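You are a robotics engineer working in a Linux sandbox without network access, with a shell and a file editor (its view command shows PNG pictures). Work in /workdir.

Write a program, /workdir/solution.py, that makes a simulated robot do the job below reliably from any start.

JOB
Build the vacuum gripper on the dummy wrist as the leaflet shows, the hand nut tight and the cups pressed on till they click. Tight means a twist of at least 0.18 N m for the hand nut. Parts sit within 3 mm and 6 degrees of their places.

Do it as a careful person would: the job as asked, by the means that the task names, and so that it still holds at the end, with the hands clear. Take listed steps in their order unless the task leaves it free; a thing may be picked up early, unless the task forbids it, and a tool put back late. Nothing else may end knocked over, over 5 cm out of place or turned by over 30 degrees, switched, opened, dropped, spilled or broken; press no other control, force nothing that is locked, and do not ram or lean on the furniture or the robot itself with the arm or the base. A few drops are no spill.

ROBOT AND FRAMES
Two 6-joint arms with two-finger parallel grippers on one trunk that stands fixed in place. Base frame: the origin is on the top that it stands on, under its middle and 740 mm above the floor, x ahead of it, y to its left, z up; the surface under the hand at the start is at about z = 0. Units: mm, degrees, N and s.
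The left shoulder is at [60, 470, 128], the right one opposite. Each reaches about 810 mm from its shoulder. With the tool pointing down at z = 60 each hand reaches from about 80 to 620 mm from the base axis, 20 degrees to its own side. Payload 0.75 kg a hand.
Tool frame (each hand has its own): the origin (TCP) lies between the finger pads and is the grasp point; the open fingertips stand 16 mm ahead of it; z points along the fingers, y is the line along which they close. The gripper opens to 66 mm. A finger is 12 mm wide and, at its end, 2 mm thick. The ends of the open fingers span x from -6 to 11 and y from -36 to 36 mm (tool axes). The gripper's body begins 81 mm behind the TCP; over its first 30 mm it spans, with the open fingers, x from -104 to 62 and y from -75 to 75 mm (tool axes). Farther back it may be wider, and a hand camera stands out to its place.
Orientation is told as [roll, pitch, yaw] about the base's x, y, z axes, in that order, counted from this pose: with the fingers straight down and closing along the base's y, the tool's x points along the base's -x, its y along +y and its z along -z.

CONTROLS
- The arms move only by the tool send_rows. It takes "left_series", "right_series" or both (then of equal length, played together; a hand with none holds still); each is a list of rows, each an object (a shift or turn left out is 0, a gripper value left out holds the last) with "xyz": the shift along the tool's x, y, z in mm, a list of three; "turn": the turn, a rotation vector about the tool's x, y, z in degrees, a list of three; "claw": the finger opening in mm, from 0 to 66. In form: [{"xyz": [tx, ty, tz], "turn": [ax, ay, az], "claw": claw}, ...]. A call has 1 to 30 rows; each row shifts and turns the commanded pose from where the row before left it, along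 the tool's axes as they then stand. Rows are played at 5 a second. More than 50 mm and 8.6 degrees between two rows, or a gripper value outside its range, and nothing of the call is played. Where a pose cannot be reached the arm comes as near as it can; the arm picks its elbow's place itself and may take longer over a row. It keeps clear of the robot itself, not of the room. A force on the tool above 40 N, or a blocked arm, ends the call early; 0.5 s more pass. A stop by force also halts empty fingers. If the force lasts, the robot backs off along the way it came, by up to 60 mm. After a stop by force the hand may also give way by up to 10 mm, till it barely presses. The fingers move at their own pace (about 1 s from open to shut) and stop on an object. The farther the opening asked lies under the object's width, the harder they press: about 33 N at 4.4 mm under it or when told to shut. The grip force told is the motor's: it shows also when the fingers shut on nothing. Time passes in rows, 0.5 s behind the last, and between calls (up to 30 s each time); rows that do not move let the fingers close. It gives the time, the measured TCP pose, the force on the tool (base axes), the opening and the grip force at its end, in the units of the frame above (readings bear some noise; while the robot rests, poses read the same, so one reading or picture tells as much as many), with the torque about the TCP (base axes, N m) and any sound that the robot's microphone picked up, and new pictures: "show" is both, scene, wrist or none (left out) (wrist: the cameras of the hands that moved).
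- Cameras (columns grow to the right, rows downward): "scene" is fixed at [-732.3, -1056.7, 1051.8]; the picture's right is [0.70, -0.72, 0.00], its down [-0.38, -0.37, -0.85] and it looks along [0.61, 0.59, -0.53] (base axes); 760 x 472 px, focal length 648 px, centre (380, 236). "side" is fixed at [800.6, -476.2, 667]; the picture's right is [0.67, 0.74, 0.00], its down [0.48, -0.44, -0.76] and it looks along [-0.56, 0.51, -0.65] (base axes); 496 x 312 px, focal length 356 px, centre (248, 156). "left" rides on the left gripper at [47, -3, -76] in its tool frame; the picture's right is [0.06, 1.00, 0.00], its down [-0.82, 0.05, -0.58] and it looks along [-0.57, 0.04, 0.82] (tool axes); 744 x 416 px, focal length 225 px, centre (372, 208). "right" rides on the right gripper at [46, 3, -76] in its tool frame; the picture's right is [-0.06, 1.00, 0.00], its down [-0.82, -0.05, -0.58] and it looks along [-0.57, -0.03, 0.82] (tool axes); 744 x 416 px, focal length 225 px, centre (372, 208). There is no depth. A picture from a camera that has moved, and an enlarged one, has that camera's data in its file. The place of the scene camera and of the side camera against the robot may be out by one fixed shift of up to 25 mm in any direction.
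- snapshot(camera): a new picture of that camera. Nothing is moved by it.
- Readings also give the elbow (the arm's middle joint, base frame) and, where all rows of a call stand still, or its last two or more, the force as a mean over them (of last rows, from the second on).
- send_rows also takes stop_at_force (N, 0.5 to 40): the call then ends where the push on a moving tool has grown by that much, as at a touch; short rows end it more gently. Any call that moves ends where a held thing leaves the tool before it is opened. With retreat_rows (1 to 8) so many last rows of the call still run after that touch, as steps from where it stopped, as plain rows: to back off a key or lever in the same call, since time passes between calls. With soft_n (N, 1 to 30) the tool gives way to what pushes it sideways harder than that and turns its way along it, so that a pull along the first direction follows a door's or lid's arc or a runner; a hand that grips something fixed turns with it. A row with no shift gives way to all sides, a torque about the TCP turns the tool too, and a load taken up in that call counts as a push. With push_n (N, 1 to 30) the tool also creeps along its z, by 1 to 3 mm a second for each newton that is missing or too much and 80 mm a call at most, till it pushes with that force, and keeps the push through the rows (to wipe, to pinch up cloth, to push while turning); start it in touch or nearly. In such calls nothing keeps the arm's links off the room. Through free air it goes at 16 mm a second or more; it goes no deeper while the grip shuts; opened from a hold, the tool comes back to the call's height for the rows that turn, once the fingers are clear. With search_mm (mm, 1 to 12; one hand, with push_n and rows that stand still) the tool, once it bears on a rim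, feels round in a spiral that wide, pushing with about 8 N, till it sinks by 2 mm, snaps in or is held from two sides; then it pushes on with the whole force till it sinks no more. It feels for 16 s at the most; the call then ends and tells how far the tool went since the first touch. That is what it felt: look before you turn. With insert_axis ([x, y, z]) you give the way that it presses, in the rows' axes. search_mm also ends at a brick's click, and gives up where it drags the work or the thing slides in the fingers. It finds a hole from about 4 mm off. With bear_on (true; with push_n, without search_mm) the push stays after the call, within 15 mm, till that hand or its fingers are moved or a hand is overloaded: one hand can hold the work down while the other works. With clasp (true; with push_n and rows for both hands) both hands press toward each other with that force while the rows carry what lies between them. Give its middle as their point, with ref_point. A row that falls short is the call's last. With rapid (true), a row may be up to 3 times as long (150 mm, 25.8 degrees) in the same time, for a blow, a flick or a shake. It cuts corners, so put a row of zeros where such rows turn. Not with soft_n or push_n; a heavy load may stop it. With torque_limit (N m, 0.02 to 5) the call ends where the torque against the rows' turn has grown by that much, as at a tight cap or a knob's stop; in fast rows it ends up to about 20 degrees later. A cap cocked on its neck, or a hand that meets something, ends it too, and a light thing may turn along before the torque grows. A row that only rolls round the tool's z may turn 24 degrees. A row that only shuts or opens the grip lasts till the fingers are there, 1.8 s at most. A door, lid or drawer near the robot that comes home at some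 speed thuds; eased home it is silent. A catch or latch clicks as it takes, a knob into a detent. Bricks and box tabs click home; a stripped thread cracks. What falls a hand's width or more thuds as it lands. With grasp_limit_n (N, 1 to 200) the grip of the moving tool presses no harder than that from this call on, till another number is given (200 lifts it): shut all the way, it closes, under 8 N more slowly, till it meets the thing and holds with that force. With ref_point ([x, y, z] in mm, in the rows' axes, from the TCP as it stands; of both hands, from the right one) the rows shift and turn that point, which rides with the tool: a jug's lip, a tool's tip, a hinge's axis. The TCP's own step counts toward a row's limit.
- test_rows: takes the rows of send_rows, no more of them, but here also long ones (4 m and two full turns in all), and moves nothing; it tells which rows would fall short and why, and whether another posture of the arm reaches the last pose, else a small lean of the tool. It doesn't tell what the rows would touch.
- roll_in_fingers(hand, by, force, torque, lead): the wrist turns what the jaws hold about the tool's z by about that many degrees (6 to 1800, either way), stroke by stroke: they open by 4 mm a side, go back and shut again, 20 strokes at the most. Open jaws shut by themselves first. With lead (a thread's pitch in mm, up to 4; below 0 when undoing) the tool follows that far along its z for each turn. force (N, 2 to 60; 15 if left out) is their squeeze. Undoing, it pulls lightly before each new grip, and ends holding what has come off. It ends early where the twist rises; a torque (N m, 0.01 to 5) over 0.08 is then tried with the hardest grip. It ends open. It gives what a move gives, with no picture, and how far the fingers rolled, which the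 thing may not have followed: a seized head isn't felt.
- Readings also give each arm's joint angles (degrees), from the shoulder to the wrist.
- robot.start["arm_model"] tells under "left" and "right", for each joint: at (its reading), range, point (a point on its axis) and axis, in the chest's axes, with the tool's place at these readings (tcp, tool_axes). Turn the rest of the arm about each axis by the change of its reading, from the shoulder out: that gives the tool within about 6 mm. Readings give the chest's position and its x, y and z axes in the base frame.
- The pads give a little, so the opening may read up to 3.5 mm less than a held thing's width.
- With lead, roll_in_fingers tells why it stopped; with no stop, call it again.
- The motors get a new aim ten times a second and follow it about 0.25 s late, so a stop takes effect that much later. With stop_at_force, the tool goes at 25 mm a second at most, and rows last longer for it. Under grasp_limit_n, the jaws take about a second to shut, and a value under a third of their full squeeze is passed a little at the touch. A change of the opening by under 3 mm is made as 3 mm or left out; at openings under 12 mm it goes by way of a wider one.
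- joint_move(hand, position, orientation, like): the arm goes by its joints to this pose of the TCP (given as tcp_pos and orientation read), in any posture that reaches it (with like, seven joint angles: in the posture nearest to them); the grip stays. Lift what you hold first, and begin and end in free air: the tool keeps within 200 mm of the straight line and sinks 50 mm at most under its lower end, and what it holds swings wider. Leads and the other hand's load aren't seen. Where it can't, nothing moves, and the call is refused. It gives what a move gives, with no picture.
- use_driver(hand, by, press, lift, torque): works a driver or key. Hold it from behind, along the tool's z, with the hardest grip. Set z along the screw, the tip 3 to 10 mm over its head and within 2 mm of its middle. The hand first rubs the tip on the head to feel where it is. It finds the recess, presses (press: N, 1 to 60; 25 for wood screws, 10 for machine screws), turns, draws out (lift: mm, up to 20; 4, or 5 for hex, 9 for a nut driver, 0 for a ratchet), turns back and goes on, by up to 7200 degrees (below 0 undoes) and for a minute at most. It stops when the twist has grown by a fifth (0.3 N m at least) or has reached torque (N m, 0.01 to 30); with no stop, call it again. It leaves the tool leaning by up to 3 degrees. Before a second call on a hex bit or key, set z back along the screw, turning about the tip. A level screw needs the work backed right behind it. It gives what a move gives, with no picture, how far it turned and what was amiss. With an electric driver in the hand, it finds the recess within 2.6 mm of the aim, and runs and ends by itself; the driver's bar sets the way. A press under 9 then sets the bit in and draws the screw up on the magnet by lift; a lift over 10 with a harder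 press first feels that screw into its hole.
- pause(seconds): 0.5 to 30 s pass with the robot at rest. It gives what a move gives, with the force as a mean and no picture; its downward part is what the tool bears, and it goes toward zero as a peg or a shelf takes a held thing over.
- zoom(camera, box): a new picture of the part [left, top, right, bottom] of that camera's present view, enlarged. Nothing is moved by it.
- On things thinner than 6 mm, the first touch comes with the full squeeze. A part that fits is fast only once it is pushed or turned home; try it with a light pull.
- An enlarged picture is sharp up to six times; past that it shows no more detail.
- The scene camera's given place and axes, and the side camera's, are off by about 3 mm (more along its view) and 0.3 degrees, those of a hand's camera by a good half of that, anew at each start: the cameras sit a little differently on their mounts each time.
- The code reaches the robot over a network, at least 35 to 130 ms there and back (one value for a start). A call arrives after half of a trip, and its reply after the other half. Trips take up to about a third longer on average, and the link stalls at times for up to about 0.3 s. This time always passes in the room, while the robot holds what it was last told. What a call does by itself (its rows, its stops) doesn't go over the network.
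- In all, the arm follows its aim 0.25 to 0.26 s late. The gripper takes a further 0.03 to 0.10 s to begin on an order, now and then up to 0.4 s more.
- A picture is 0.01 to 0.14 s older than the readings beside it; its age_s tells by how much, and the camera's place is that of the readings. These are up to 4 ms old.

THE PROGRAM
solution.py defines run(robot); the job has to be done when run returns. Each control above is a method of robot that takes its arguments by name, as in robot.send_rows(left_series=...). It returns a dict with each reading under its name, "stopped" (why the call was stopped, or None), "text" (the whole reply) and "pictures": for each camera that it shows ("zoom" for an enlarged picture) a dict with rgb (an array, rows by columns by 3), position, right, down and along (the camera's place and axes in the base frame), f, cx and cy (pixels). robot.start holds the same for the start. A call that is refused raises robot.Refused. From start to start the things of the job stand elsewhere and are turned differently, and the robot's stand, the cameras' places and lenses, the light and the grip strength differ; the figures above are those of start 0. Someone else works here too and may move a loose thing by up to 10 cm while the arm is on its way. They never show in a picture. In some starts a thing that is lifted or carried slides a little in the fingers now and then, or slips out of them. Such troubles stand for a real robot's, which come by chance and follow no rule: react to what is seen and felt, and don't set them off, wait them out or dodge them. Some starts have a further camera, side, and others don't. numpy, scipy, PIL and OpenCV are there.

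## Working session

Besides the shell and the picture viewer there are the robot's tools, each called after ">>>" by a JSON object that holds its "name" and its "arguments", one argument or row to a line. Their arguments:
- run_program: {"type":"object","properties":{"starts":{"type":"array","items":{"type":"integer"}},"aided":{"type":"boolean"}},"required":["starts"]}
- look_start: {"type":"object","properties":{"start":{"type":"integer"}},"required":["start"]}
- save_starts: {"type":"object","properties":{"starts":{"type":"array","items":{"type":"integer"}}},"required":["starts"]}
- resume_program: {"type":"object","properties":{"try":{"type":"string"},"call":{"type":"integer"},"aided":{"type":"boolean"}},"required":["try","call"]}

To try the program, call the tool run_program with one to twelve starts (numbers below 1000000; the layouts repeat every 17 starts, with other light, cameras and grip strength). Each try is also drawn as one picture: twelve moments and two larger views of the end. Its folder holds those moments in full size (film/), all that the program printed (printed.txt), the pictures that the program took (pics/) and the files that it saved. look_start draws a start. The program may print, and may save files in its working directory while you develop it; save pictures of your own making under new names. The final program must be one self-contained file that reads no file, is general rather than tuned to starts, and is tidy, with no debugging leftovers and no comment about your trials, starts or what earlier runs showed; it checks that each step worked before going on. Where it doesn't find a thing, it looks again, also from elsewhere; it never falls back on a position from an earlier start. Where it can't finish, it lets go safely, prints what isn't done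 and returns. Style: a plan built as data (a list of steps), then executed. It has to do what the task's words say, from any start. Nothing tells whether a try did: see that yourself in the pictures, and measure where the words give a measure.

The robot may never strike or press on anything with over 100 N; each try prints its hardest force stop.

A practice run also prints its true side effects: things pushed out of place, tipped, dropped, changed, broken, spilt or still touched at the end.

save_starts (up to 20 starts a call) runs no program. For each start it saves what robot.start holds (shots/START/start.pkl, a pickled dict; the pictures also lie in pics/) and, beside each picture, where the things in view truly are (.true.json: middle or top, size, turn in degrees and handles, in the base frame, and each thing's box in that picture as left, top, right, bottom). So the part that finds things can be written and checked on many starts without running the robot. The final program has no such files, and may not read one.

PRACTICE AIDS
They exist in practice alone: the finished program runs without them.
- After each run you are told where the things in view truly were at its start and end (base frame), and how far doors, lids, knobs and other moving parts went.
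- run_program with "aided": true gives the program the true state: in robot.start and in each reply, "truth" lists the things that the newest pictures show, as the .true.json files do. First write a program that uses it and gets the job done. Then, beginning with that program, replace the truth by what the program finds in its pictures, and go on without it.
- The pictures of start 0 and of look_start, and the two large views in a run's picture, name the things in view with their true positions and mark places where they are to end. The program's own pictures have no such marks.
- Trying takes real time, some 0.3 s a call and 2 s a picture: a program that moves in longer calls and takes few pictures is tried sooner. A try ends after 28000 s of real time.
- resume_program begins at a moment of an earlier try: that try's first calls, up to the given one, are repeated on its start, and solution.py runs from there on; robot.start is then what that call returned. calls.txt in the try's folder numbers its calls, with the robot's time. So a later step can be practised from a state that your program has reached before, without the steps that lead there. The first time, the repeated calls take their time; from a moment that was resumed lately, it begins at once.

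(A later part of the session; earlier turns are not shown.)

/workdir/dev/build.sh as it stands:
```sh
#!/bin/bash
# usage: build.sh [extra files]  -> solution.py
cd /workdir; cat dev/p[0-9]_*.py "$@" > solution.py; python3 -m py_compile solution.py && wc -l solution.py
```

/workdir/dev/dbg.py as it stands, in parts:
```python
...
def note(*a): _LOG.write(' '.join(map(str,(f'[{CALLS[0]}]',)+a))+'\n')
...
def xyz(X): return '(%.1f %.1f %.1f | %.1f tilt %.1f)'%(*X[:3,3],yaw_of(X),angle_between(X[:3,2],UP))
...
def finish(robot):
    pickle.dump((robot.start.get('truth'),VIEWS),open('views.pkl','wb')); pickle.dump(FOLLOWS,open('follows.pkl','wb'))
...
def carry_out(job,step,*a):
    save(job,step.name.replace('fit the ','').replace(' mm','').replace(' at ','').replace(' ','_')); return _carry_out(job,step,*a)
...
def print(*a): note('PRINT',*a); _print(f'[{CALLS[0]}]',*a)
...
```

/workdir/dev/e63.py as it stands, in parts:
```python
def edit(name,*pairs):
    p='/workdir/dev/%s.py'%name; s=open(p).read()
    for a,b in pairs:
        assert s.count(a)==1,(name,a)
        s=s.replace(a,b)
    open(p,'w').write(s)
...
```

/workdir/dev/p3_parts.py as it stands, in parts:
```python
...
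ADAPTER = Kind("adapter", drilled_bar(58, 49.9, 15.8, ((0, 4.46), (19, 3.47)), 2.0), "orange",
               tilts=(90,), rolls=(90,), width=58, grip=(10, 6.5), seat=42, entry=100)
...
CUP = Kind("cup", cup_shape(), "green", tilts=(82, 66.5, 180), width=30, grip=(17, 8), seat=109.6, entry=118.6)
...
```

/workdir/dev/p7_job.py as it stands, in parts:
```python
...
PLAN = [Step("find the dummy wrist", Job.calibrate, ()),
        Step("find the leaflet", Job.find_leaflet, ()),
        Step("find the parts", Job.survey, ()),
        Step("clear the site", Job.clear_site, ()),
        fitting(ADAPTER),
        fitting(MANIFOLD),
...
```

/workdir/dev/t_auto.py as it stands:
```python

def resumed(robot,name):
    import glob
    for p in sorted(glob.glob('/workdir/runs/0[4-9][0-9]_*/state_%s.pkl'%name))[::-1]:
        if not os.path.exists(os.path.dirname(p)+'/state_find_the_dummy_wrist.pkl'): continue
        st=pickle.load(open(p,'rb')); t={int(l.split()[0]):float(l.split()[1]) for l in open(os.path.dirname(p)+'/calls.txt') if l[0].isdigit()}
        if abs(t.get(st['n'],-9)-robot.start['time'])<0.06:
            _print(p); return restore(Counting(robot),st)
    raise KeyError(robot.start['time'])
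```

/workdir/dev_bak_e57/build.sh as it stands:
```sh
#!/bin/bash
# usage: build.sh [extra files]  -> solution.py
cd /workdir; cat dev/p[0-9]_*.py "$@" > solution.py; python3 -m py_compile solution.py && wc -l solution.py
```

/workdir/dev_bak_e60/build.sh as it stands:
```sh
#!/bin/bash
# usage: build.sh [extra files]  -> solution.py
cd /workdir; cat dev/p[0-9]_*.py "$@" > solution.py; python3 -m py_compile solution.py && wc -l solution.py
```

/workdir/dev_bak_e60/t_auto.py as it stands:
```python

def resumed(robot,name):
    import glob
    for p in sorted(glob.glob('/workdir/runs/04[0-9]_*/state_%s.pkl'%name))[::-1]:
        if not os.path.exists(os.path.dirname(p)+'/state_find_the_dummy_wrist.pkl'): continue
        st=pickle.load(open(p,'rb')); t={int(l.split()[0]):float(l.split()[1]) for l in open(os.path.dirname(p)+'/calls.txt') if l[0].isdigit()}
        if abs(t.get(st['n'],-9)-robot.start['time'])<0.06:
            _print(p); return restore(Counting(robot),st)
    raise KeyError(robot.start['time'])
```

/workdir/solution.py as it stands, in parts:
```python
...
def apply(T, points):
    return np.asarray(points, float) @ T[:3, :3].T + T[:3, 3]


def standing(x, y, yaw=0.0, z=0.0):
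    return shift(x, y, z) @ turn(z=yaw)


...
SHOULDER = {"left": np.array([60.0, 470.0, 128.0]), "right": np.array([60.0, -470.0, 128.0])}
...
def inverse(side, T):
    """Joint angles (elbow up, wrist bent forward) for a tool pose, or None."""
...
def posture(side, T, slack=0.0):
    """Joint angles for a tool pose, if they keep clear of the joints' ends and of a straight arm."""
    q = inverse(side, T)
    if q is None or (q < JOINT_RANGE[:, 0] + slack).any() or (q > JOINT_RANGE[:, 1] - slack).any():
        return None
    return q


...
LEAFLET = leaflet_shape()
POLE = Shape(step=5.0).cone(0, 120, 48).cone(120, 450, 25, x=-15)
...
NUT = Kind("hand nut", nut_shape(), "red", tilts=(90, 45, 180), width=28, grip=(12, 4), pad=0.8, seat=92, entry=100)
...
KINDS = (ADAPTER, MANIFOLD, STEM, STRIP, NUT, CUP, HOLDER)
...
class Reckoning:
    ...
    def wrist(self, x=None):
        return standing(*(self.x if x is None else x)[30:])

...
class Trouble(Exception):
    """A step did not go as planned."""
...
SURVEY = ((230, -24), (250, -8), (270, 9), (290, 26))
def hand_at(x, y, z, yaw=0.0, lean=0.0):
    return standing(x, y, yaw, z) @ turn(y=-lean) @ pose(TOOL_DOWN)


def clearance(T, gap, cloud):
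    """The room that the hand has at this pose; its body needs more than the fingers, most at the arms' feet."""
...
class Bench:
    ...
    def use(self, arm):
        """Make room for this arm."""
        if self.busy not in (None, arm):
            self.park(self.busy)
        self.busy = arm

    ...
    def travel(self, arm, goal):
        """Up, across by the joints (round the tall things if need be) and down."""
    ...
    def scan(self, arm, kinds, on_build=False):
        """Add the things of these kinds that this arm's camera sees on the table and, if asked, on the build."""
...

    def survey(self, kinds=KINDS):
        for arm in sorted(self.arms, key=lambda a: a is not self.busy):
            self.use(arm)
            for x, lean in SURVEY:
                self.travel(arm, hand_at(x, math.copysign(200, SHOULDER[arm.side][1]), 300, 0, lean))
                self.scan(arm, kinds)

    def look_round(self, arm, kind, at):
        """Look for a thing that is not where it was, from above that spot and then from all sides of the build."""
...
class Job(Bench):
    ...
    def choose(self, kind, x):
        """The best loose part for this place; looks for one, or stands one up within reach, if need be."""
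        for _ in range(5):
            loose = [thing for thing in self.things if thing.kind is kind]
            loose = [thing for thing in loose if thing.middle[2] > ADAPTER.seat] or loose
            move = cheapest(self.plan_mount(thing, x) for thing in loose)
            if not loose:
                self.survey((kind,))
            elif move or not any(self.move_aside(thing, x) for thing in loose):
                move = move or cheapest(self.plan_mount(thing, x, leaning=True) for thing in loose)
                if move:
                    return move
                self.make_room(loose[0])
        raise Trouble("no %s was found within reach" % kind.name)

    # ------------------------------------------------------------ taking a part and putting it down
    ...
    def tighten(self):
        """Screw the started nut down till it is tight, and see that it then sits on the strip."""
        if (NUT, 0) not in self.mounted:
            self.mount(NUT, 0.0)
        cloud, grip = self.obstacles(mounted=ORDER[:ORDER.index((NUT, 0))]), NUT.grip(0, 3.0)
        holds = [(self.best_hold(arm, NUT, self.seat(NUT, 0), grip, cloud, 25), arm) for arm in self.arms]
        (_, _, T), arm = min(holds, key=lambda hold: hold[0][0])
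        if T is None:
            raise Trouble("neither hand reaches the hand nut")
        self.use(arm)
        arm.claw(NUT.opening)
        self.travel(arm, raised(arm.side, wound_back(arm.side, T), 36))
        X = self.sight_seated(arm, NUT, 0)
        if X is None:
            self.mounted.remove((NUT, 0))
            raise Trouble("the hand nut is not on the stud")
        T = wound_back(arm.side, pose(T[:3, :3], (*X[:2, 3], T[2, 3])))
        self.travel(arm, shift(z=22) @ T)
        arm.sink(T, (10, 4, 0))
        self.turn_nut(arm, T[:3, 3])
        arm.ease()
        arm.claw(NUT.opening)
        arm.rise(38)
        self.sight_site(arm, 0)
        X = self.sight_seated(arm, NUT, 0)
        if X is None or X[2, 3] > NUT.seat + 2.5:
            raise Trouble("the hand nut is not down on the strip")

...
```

>>> {"name": "resume_program", "arguments": {
  "try": "061_start301",
  "call": 334
}}

```text
start 301: the program ran to its end; ended at 644 s after 113 calls; force stops 0; side effects: none; picture: runs/065_start301/film.png
truly, at the start (base frame, mm): wrist adapter middle [404.0, 80.0, 8.0], turned 115.0 degrees; vacuum manifold middle [382.0, 307.0, 11.0], turned 58.0 degrees; cup stem middle [386.0, -152.0, 26.0], turned -136.0 degrees; cup stem middle [513.0, -277.0, 26.0], turned -54.0 degrees; cup stem middle [90.0, -151.0, 26.0], turned -172.0 degrees; cup stem middle [411.0, -91.0, 26.0], turned -36.0 degrees; clamp strip middle [265.0, 315.0, 18.0], turned -90.0 degrees; hand nut middle [136.0, 193.0, 9.0], turned -120.0 degrees; suction cup middle [208.0, -68.0, 12.0], turned 176.0 degrees; suction cup middle [292.0, 80.0, 12.0], turned 138.0 degrees; suction cup middle [446.0, -278.0, 12.0], turned -32.0 degrees; suction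 cup middle [236.0, -357.0, 12.0], turned 70.0 degrees; leaflet middle [584.0, 1.0, 133.0], turned -86.0 degrees; strip rest middle [265.0, 315.0, 7.0], turned -90.0 degrees; stem holder middle [355.0, -255.0, 9.0], turned -90.0 degrees
truly, at the end (base frame, mm): wrist adapter middle [305.0, -20.0, 50.0], turned 90.0 degrees; vacuum manifold middle [305.0, -20.0, 69.0], turned -90.0 degrees; cup stem middle [306.0, 27.0, 93.0], turned -111.0 degrees; cup stem middle [305.0, -107.0, 93.0], turned -75.0 degrees; cup stem middle [305.0, -67.0, 93.0], turned -16.0 degrees; clamp strip middle [306.0, -20.0, 88.0], turned -90.0 degrees; hand nut middle [305.0, -20.0, 101.0], turned 15.0 degrees; suction cup middle [208.0, -68.0, 12.0], turned 176.0 degrees; suction cup middle [202.0, 83.0, 12.0], turned 109.0 degrees; suction cup middle [446.0, -278.0, 12.0], turned -32.0 degrees; suction cup middle [236.0, -357.0, 12.0], turned 70.0 degrees; leaflet middle [584.0, 1.0, 133.0], turned -86.0 degrees; stem holder middle [355.0, -255.0, 9.0], turned -90.0 degrees; strip rest middle [266.0, 315.0, 7.0], turned -90.0 degrees
/workdir/runs/061_start301/state_hand_nut.pkl
[334] TAKE hand nut left slant 1 0 cost 3.4 room 76.5 (131.2 191.8 1.5 | -0.0 tilt 0.7) q [-76.   2. 131.   0.  48.  -1.] [ -64.   43.   46.    0.   9
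[356]    lowered 7(-0.6,-0.2) 7(-0.6,-0.2) 7(-0.5,-0.3) F [ 2.7 -6.   6.9] tilt 1.7
[357]    bear -8 off [ 2.05 -3.26 10.84 -1.57 -0.94 -0.03] F [ 1.3 -0.7 -2. ] lag [-0.04  2.26  1.1  -0.12 -0.33 -0.07] gap 26.2
[358] bear: untwisted tug False
[371]    lowered 9(0.1,0.3) 7(-0.6,-0.1) 7(-0.6,-0.1) 7(-0.6,-0.3) F [-1.6  2.7 16.1] tilt 0.2
[372]    bear -8 off [ 1.69 -4.16 11.94 -1.78 -0.75  0.07] F [ 1.1 -1.5 -1.4] lag [ 0.01  2.39  0.8  -0.03 -0.08 -0.14] gap 26.2
[373] bear: untwisted tug False
[385]    lowered 7(-0.8,-0.1) 7(-0.8,-0.1) 7(-0.7,-0.1) F [-1.5  1.6 14.6] tilt 0.5
[387]    bear -8 off [ 0.15  0.11  0.29  0.01 -0.14 -0.19] F [  0.5  -1.6 -14. ] lag [-0.02  3.23  1.38  0.12  0.42  0.09] gap 26.6
```

>>> {"name": "resume_program", "arguments": {
  "try": "061_start307",
  "call": 301
}}

```text
start 307: the program ran to its end; ended at 608 s after 112 calls; force stops 0; side effects: none; picture: runs/066_start307/film.png
truly, at the start (base frame, mm): wrist adapter middle [164.0, 85.0, 8.0], turned 65.0 degrees; vacuum manifold middle [430.0, 340.0, 11.0], turned -25.0 degrees; cup stem middle [159.0, -8.0, 26.0], turned 66.0 degrees; cup stem middle [219.0, -317.0, 26.0], turned -50.0 degrees; cup stem middle [416.0, -287.0, 26.0], turned 116.0 degrees; cup stem middle [260.0, -348.0, 26.0], turned -58.0 degrees; clamp strip middle [260.0, 257.0, 18.0], turned -93.0 degrees; hand nut middle [319.0, -119.0, 9.0], turned 153.0 degrees; suction cup middle [253.0, -172.0, 12.0], turned 145.0 degrees; suction cup middle [446.0, 59.0, 12.0], turned 28.0 degrees; suction cup middle [395.0, -60.0, 12.0], turned 108.0 degrees; suction cup middle [414.0, -116.0, 12.0], turned 171.0 degrees; stem holder middle [355.0, -255.0, 9.0], turned -90.0 degrees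; strip rest middle [260.0, 257.0, 7.0], turned -93.0 degrees; leaflet middle [619.0, -11.0, 133.0], turned -86.0 degrees
truly, at the end (base frame, mm): wrist adapter middle [305.0, -19.0, 50.0], turned 90.0 degrees; vacuum manifold middle [305.0, -20.0, 69.0], turned -89.0 degrees; cup stem middle [304.0, 67.0, 93.0], turned 76.0 degrees; cup stem middle [306.0, -67.0, 93.0], turned -43.0 degrees; cup stem middle [306.0, -107.0, 93.0], turned 145.0 degrees; cup stem middle [305.0, 27.0, 93.0], turned -16.0 degrees; clamp strip middle [305.0, -20.0, 88.0], turned 90.0 degrees; hand nut middle [305.0, -20.0, 101.0], turned -98.0 degrees; suction cup middle [253.0, -172.0, 12.0], turned 145.0 degrees; suction cup middle [446.0, 59.0, 12.0], turned 28.0 degrees; suction cup middle [395.0, -60.0, 12.0], turned 108.0 degrees; suction cup middle [414.0, -116.0, 12.0], turned 171.0 degrees; stem holder middle [355.0, -255.0, 9.0], turned -90.0 degrees; strip rest middle [259.0, 257.0, 7.0], turned -93.0 degrees; leaflet middle [619.0, -11.0, 133.0], turned -86.0 degrees
/workdir/runs/061_start307/state_hand_nut.pkl
[301] TAKE hand nut right slant 0 0 cost 2.5 room 12.7 (200.6 -100.8 0.1 | 0.0 tilt 0.0) q [ 69.  18. 107.   0.  55. -21.] [  61.   34.   61.    0.   
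[321]    lowered 8(-0.6,1.2) 7(-0.5,1.0) 7(-0.4,1.0) F [-1.4 -1.  15.3] tilt 0.3
[322]    bear -8 off [ 1.22  3.87 10.67  1.25 -0.31 -0.14] F [ 1.   2.2 -2.2] lag [-0.04  3.   -0.33  0.03  0.51 -0.03] gap 26.2
[323] bear: untwisted tug False
[337]    lowered 6(-0.1,0.9) 6(-0.0,1.0) 6(-0.0,1.1) F [-0.6  0.  15.5] tilt 0.4
[338]    bear -8 off [ 1.03  2.93 11.13  1.42 -0.55 -0.01] F [ 1.   0.4 -2.6] lag [-0.02  2.64  0.32  0.03  0.25 -0.04] gap 26.2
[339] bear: untwisted tug False
[352]    lowered 9(-0.7,0.1) 6(-0.2,0.8) 6(-0.3,0.8) 6(-0.3,0.9) F [-1.6 -0.8 14.3] tilt 0.4
[354]    bear -8 off [ 0.06 -0.1   0.09  0.02  0.11 -0.4 ] F [ -1.7  -1.8 -22.7] lag [-0.04  3.47  0.99  0.08  0.11  0.34] gap 26.2
```

```bash
cd /workdir; dev/build.sh dev/dbg.py dev/t_res.py
```

```text
2098 solution.py
```

>>> {"name": "resume_program", "arguments": {
  "try": "061_start306",
  "call": 391
}}

```text
start 306: the program ran to its end; ended at 607 s after 29 calls; force stops 0; side effects: none; picture: runs/067_start306/film.png
truly, at the start (base frame, mm): wrist adapter middle [412.0, 288.0, 8.0], turned 140.0 degrees; vacuum manifold middle [181.0, 36.0, 11.0], turned -58.0 degrees; cup stem middle [300.0, 116.0, 26.0], turned 91.0 degrees; cup stem middle [419.0, -260.0, 26.0], turned 11.0 degrees; cup stem middle [460.0, 18.0, 26.0], turned 150.0 degrees; cup stem middle [419.0, -360.0, 26.0], turned 84.0 degrees; clamp strip middle [328.0, 343.0, 18.0], turned -94.0 degrees; hand nut middle [201.0, 388.0, 9.0], turned -151.0 degrees; suction cup middle [430.0, 71.0, 12.0], turned 102.0 degrees; suction cup middle [140.0, -189.0, 12.0], turned -1.0 degrees; suction cup middle [362.0, -39.0, 12.0], turned -64.0 degrees; suction cup middle [433.0, -138.0, 12.0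], turned -120.0 degrees; stem holder middle [355.0, -205.0, 9.0], turned -90.0 degrees; strip rest middle [328.0, 343.0, 7.0], turned -94.0 degrees; leaflet middle [600.0, 106.0, 133.0], turned -92.0 degrees
truly, at the end (base frame, mm): wrist adapter middle [305.0, 30.0, 50.0], turned 90.0 degrees; vacuum manifold middle [305.0, 30.0, 69.0], turned -90.0 degrees; cup stem middle [304.0, 117.0, 94.0], turned 84.0 degrees; cup stem middle [304.0, 77.0, 94.0], turned 75.0 degrees; cup stem middle [305.0, -56.0, 94.0], turned 105.0 degrees; cup stem middle [305.0, -17.0, 94.0], turned 136.0 degrees; clamp strip middle [304.0, 31.0, 88.0], turned -90.0 degrees; hand nut middle [305.0, 30.0, 106.0], turned 22.0 degrees; suction cup middle [430.0, 71.0, 12.0], turned 102.0 degrees; suction cup middle [140.0, -189.0, 12.0], turned -1.0 degrees; suction cup middle [362.0, -39.0, 12.0], turned -64.0 degrees; suction cup middle [433.0, -138.0, 12.0], turned -120.0 degrees; stem holder middle [355.0, -205.0, 9.0], turned -90.0 degrees; leaflet middle [600.0, 106.0, 133.0], turned -92.0 degrees; strip rest middle [328.0, 343.0, 7.0], turned -94.0 degrees
/workdir/runs/061_start306/ 391 hand_nut
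[408] TAKE hand nut left slant 0 0 cost 2.3 room 13.6 (299.7 28.5 97.8 | -0.0 tilt 0.4) q [-62.  31.  66.   0.  83.  -2.] [ -62.   31.   67.    0.   8
```

```bash
cd /workdir; cat > dev/e64.py <<'EOF'
def edit(name,*pairs):
    p='/workdir/dev/%s.py'%name; s=open(p).read()
    for a,b in pairs:
        assert s.count(a)==1,(name,a)
        s=s.replace(a,b)
    open(p,'w').write(s)
edit('p6_job',('''    def survey(self, kinds=KINDS):
        for arm in sorted(self.arms, key=lambda a: a is not self.busy):
            self.use(arm)
            for x, lean in SURVEY:
                self.travel(arm, hand_at(x, math.copysign(200, SHOULDER[arm.side][1]), 300, 0, lean))
                self.scan(arm, kinds)
''','''    def survey(self, kinds=KINDS, y=200):
        """Look over the table with each arm in turn, that far out on its own side."""
        for arm in sorted(self.arms, key=lambda a: a is not self.busy):
            self.use(arm)
            for x, lean in SURVEY:
                self.travel(arm, hand_at(x, math.copysign(y, SHOULDER[arm.side][1]), 300, 0, lean))
                self.scan(arm, kinds)

    def search(self, kind):
        """Look for a missing part over the table, on the build, and over the table from elsewhere."""
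        count = len(self.things)
        for y in (200, 340, 90):
            self.survey((kind,), y)
            if len(self.things) == count:
                self.look_round(self.busy, kind, self.reckoning.wrist()[:3, 3])
            if len(self.things) > count:
                return
        raise Trouble("no %s was found" % kind.name)
'''))
edit('p7_job',('''                self.survey((kind,))
''','''                self.search(kind)
'''),('''        raise Trouble("no %s was found within reach" % kind.name)
''','''        raise Trouble("no %s is within reach" % kind.name)
'''),('''            self.mounted.remove((NUT, 0))
''','''            self.mounted.remove((NUT, 0))
            self.look_round(arm, NUT, T[:3, 3])
'''))
EOF
python3 dev/e64.py; dev/build.sh dev/dbg.py; cat > /tmp/c.py <<'EOF'
from solution import *
for side in ('left','right'):
    for y in (200,340,90):
        for x,lean in SURVEY:
            T=hand_at(x,math.copysign(y,SHOULDER[side][1]),300,0,lean)
            cloud=np.vstack([apply(standing(418,yy),LEAFLET.cloud) for yy in (-200,0,200)]+[POLE.cloud])
            print(side,y,x,posture(side,T,4), round(clearance(T,66,cloud)))
EOF
cd /tmp && PYTHONPATH=/workdir:$PYTHONPATH python3 /tmp/c.py
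```

```text
2088 solution.py
[0] left 200 230 [-47.06   2.87  76.   -19.46 116.62 -53.46] 102
[0] left 200 250 [-51.11  -0.87  77.58  -6.55 108.22 -52.89] 102
[0] left 200 270 [-56.49  -5.41  82.89   7.56  97.46 -55.18] 102
[0] left 200 290 [-62.19  -9.57  90.78  22.86  86.29 -61.16] 102
[0] left 340 230 None 102
[0] left 340 250 [-30.83 -18.52  95.72  -4.34 109.63 -32.05] 102
[0] left 340 270 [-36.03 -24.51 100.68   5.31  96.5  -35.09] 102
[0] left 340 290 [-42.39 -30.41 108.34  17.34  82.61 -41.67] 102
[0] left 90 230 None 102
[0] left 90 250 [-60.18  19.91  48.98  -7.65 114.91 -63.18] 102
[0] left 90 270 [-64.81  15.06  56.46   8.41 104.47 -62.42] 102
[0] left 90 290 [-69.46  10.57  66.41  24.27  93.01 -66.01] 102
[0] right 200 230 [ 47.06   2.87  76.    19.46 116.62  53.46] 102
[0] right 200 250 [ 51.11  -0.87  77.58   6.55 108.22  52.89] 102
[0] right 200 270 [56.49 -5.41 82.89 -7.56 97.46 55.18] 102
[0] right 200 290 [ 62.19  -9.57  90.78 -22.86  86.29  61.16] 102
[0] right 340 230 None 102
[0] right 340 250 [ 30.83 -18.52  95.72   4.34 109.63  32.05] 102
[0] right 340 270 [ 36.03 -24.51 100.68  -5.31  96.5   35.09] 102
[0] right 340 290 [ 42.39 -30.41 108.34 -17.34  82.61  41.67] 102
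[0] right 90 230 None 102
[0] right 90 250 [ 60.18  19.91  48.98   7.65 114.91  63.18] 102
[0] right 90 270 [ 64.81  15.06  56.46  -8.41 104.47  62.42] 102
[0] right 90 290 [ 69.46  10.57  66.41 -24.27  93.01  66.01] 102
```

```bash
cd /tmp; cat > /tmp/c.py <<'EOF'
from solution import *
for y in (200,260,300,340,140,120,90):
    print(y,[inverse('left',hand_at(x,y,z,0,lean))[[2,4]].round() for x,z,lean in ((230,300,-24),(230,270,-24),(230,250,-24))])
EOF
PYTHONPATH=/workdir:$PYTHONPATH python3 /tmp/c.py
```

```text
[0] 200 [array([ 76., 117.]), array([ 83., 111.]), array([ 87., 107.])]
[0] 260 [array([ 86., 117.]), array([ 92., 112.]), array([ 96., 108.])]
[0] 300 [array([ 90., 119.]), array([ 97., 113.]), array([101., 109.])]
[0] 340 [array([ 94., 120.]), array([101., 115.]), array([105., 111.])]
[0] 140 [array([ 63., 118.]), array([ 70., 112.]), array([ 75., 108.])]
[0] 120 [array([ 57., 119.]), array([ 65., 113.]), array([ 70., 109.])]
[0] 90 [array([ 47., 122.]), array([ 56., 115.]), array([ 62., 111.])]
```

```bash
cd /workdir; cat > dev/e65.py <<'EOF'
exec(open('/workdir/dev/e64.py').read().split("edit('p6")[0])
edit('p6_job',('def survey(self, kinds=KINDS, y=200):','def survey(self, kinds=KINDS, y=200, z=300):'),
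('hand_at(x, math.copysign(y, SHOULDER[arm.side][1]), 300, 0, lean))\n                self.scan','hand_at(x, math.copysign(y, SHOULDER[arm.side][1]), z, 0, lean))\n                self.scan'),
('''        for y in (200, 340, 90):
            self.survey((kind,), y)
''','''        for y, z in ((200, 300), (340, 270), (90, 270)):
            self.survey((kind,), y, z)
'''))
EOF
python3 dev/e65.py; cat > dev/t_search.py <<'EOF'

def run(robot):
    job=resumed(robot,'cup-87')
    try:
        try: job.search(NUT) if 0 else job.search(ADAPTER)
        except Trouble as t: print(t)
        job.things=[t for t in job.things if t.kind is not CUP]
        for step in PLAN[-2:]: carry_out(job,step)
    except Exception as e: note(traceback.format_exc()); print('EXC',repr(e))
    finish(job.robot); print([(t.kind.name,xyz(t.X)) for t in job.things])
EOF
dev/build.sh dev/dbg.py dev/t_auto.py dev/t_search.py; grep "STATE cup-87" runs/061_start303/log.txt
```

```text
2107 solution.py
[479] STATE cup-87
```

>>> {"name": "resume_program", "arguments": {
  "try": "061_start303",
  "call": 479
}}

```text
start 303: the program ran to its end; ended at 919 s after 141 calls; force stops 0; side effects: none; picture: runs/068_start303/film.png
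truly, at the start (base frame, mm): wrist adapter middle [287.0, -211.0, 8.0], turned -141.0 degrees; vacuum manifold middle [285.0, 127.0, 11.0], turned 111.0 degrees; cup stem middle [339.0, -47.0, 26.0], turned 110.0 degrees; cup stem middle [335.0, -326.0, 26.0], turned 32.0 degrees; cup stem middle [130.0, -363.0, 26.0], turned -156.0 degrees; cup stem middle [182.0, -278.0, 26.0], turned -89.0 degrees; clamp strip middle [136.0, 206.0, 18.0], turned -100.0 degrees; hand nut middle [13.0, -207.0, 9.0], turned -162.0 degrees; suction cup middle [187.0, 11.0, 12.0], turned -108.0 degrees; suction cup middle [285.0, -56.0, 12.0], turned -73.0 degrees; suction cup middle [91.0, -190.0, 12.0], turned -104.0 degrees; suction cup middle [83.0, -131.0, 12.0], turned -118.0 degrees; stem holder middle [255.0, -355.0, 9.0], turned -90.0 degrees; leaflet middle [518.0, -188.0, 133.0], turned -103.0 degrees
truly, at the end (base frame, mm): wrist adapter middle [205.0, -120.0, 50.0], turned -90.0 degrees; vacuum manifold middle [205.0, -120.0, 69.0], turned 91.0 degrees; cup stem middle [204.0, -33.0, 93.0], turned 133.0 degrees; cup stem middle [205.0, -167.0, 93.0], turned 44.0 degrees; cup stem middle [206.0, -207.0, 93.0], turned -134.0 degrees; cup stem middle [204.0, -73.0, 93.0], turned -74.0 degrees; clamp strip middle [204.0, -119.0, 88.0], turned 91.0 degrees; hand nut middle [205.0, -120.0, 101.0], turned -67.0 degrees; suction cup middle [205.0, -167.0, 122.0], turned -108.0 degrees; suction cup middle [206.0, -207.0, 122.0], turned -12.0 degrees; suction cup middle [204.0, -33.0, 122.0], turned -118.0 degrees; suction cup middle [204.0, -73.0, 122.0], turned -102.0 degrees; stem holder middle [255.0, -355.0, 9.0], turned -90.0 degrees; strip rest middle [136.0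, 206.0, 7.0], turned -100.0 degrees; leaflet middle [518.0, -188.0, 133.0], turned -103.0 degrees
/workdir/runs/061_start303/state_cup-87.pkl
[574] no adapter was found
[620] [('strip rest', '(133.0 208.7 -2.2 | 80.4 tilt 0.3)'), ('stem holder', '(251.3 -354.1 -1.4 | 89.9 tilt 1.0)')]
```

```bash
cd /workdir; rm -rf dev_bak_e65; cp -r dev dev_bak_e65; dev/build.sh dev/dbg.py
```

```text
2088 solution.py
```

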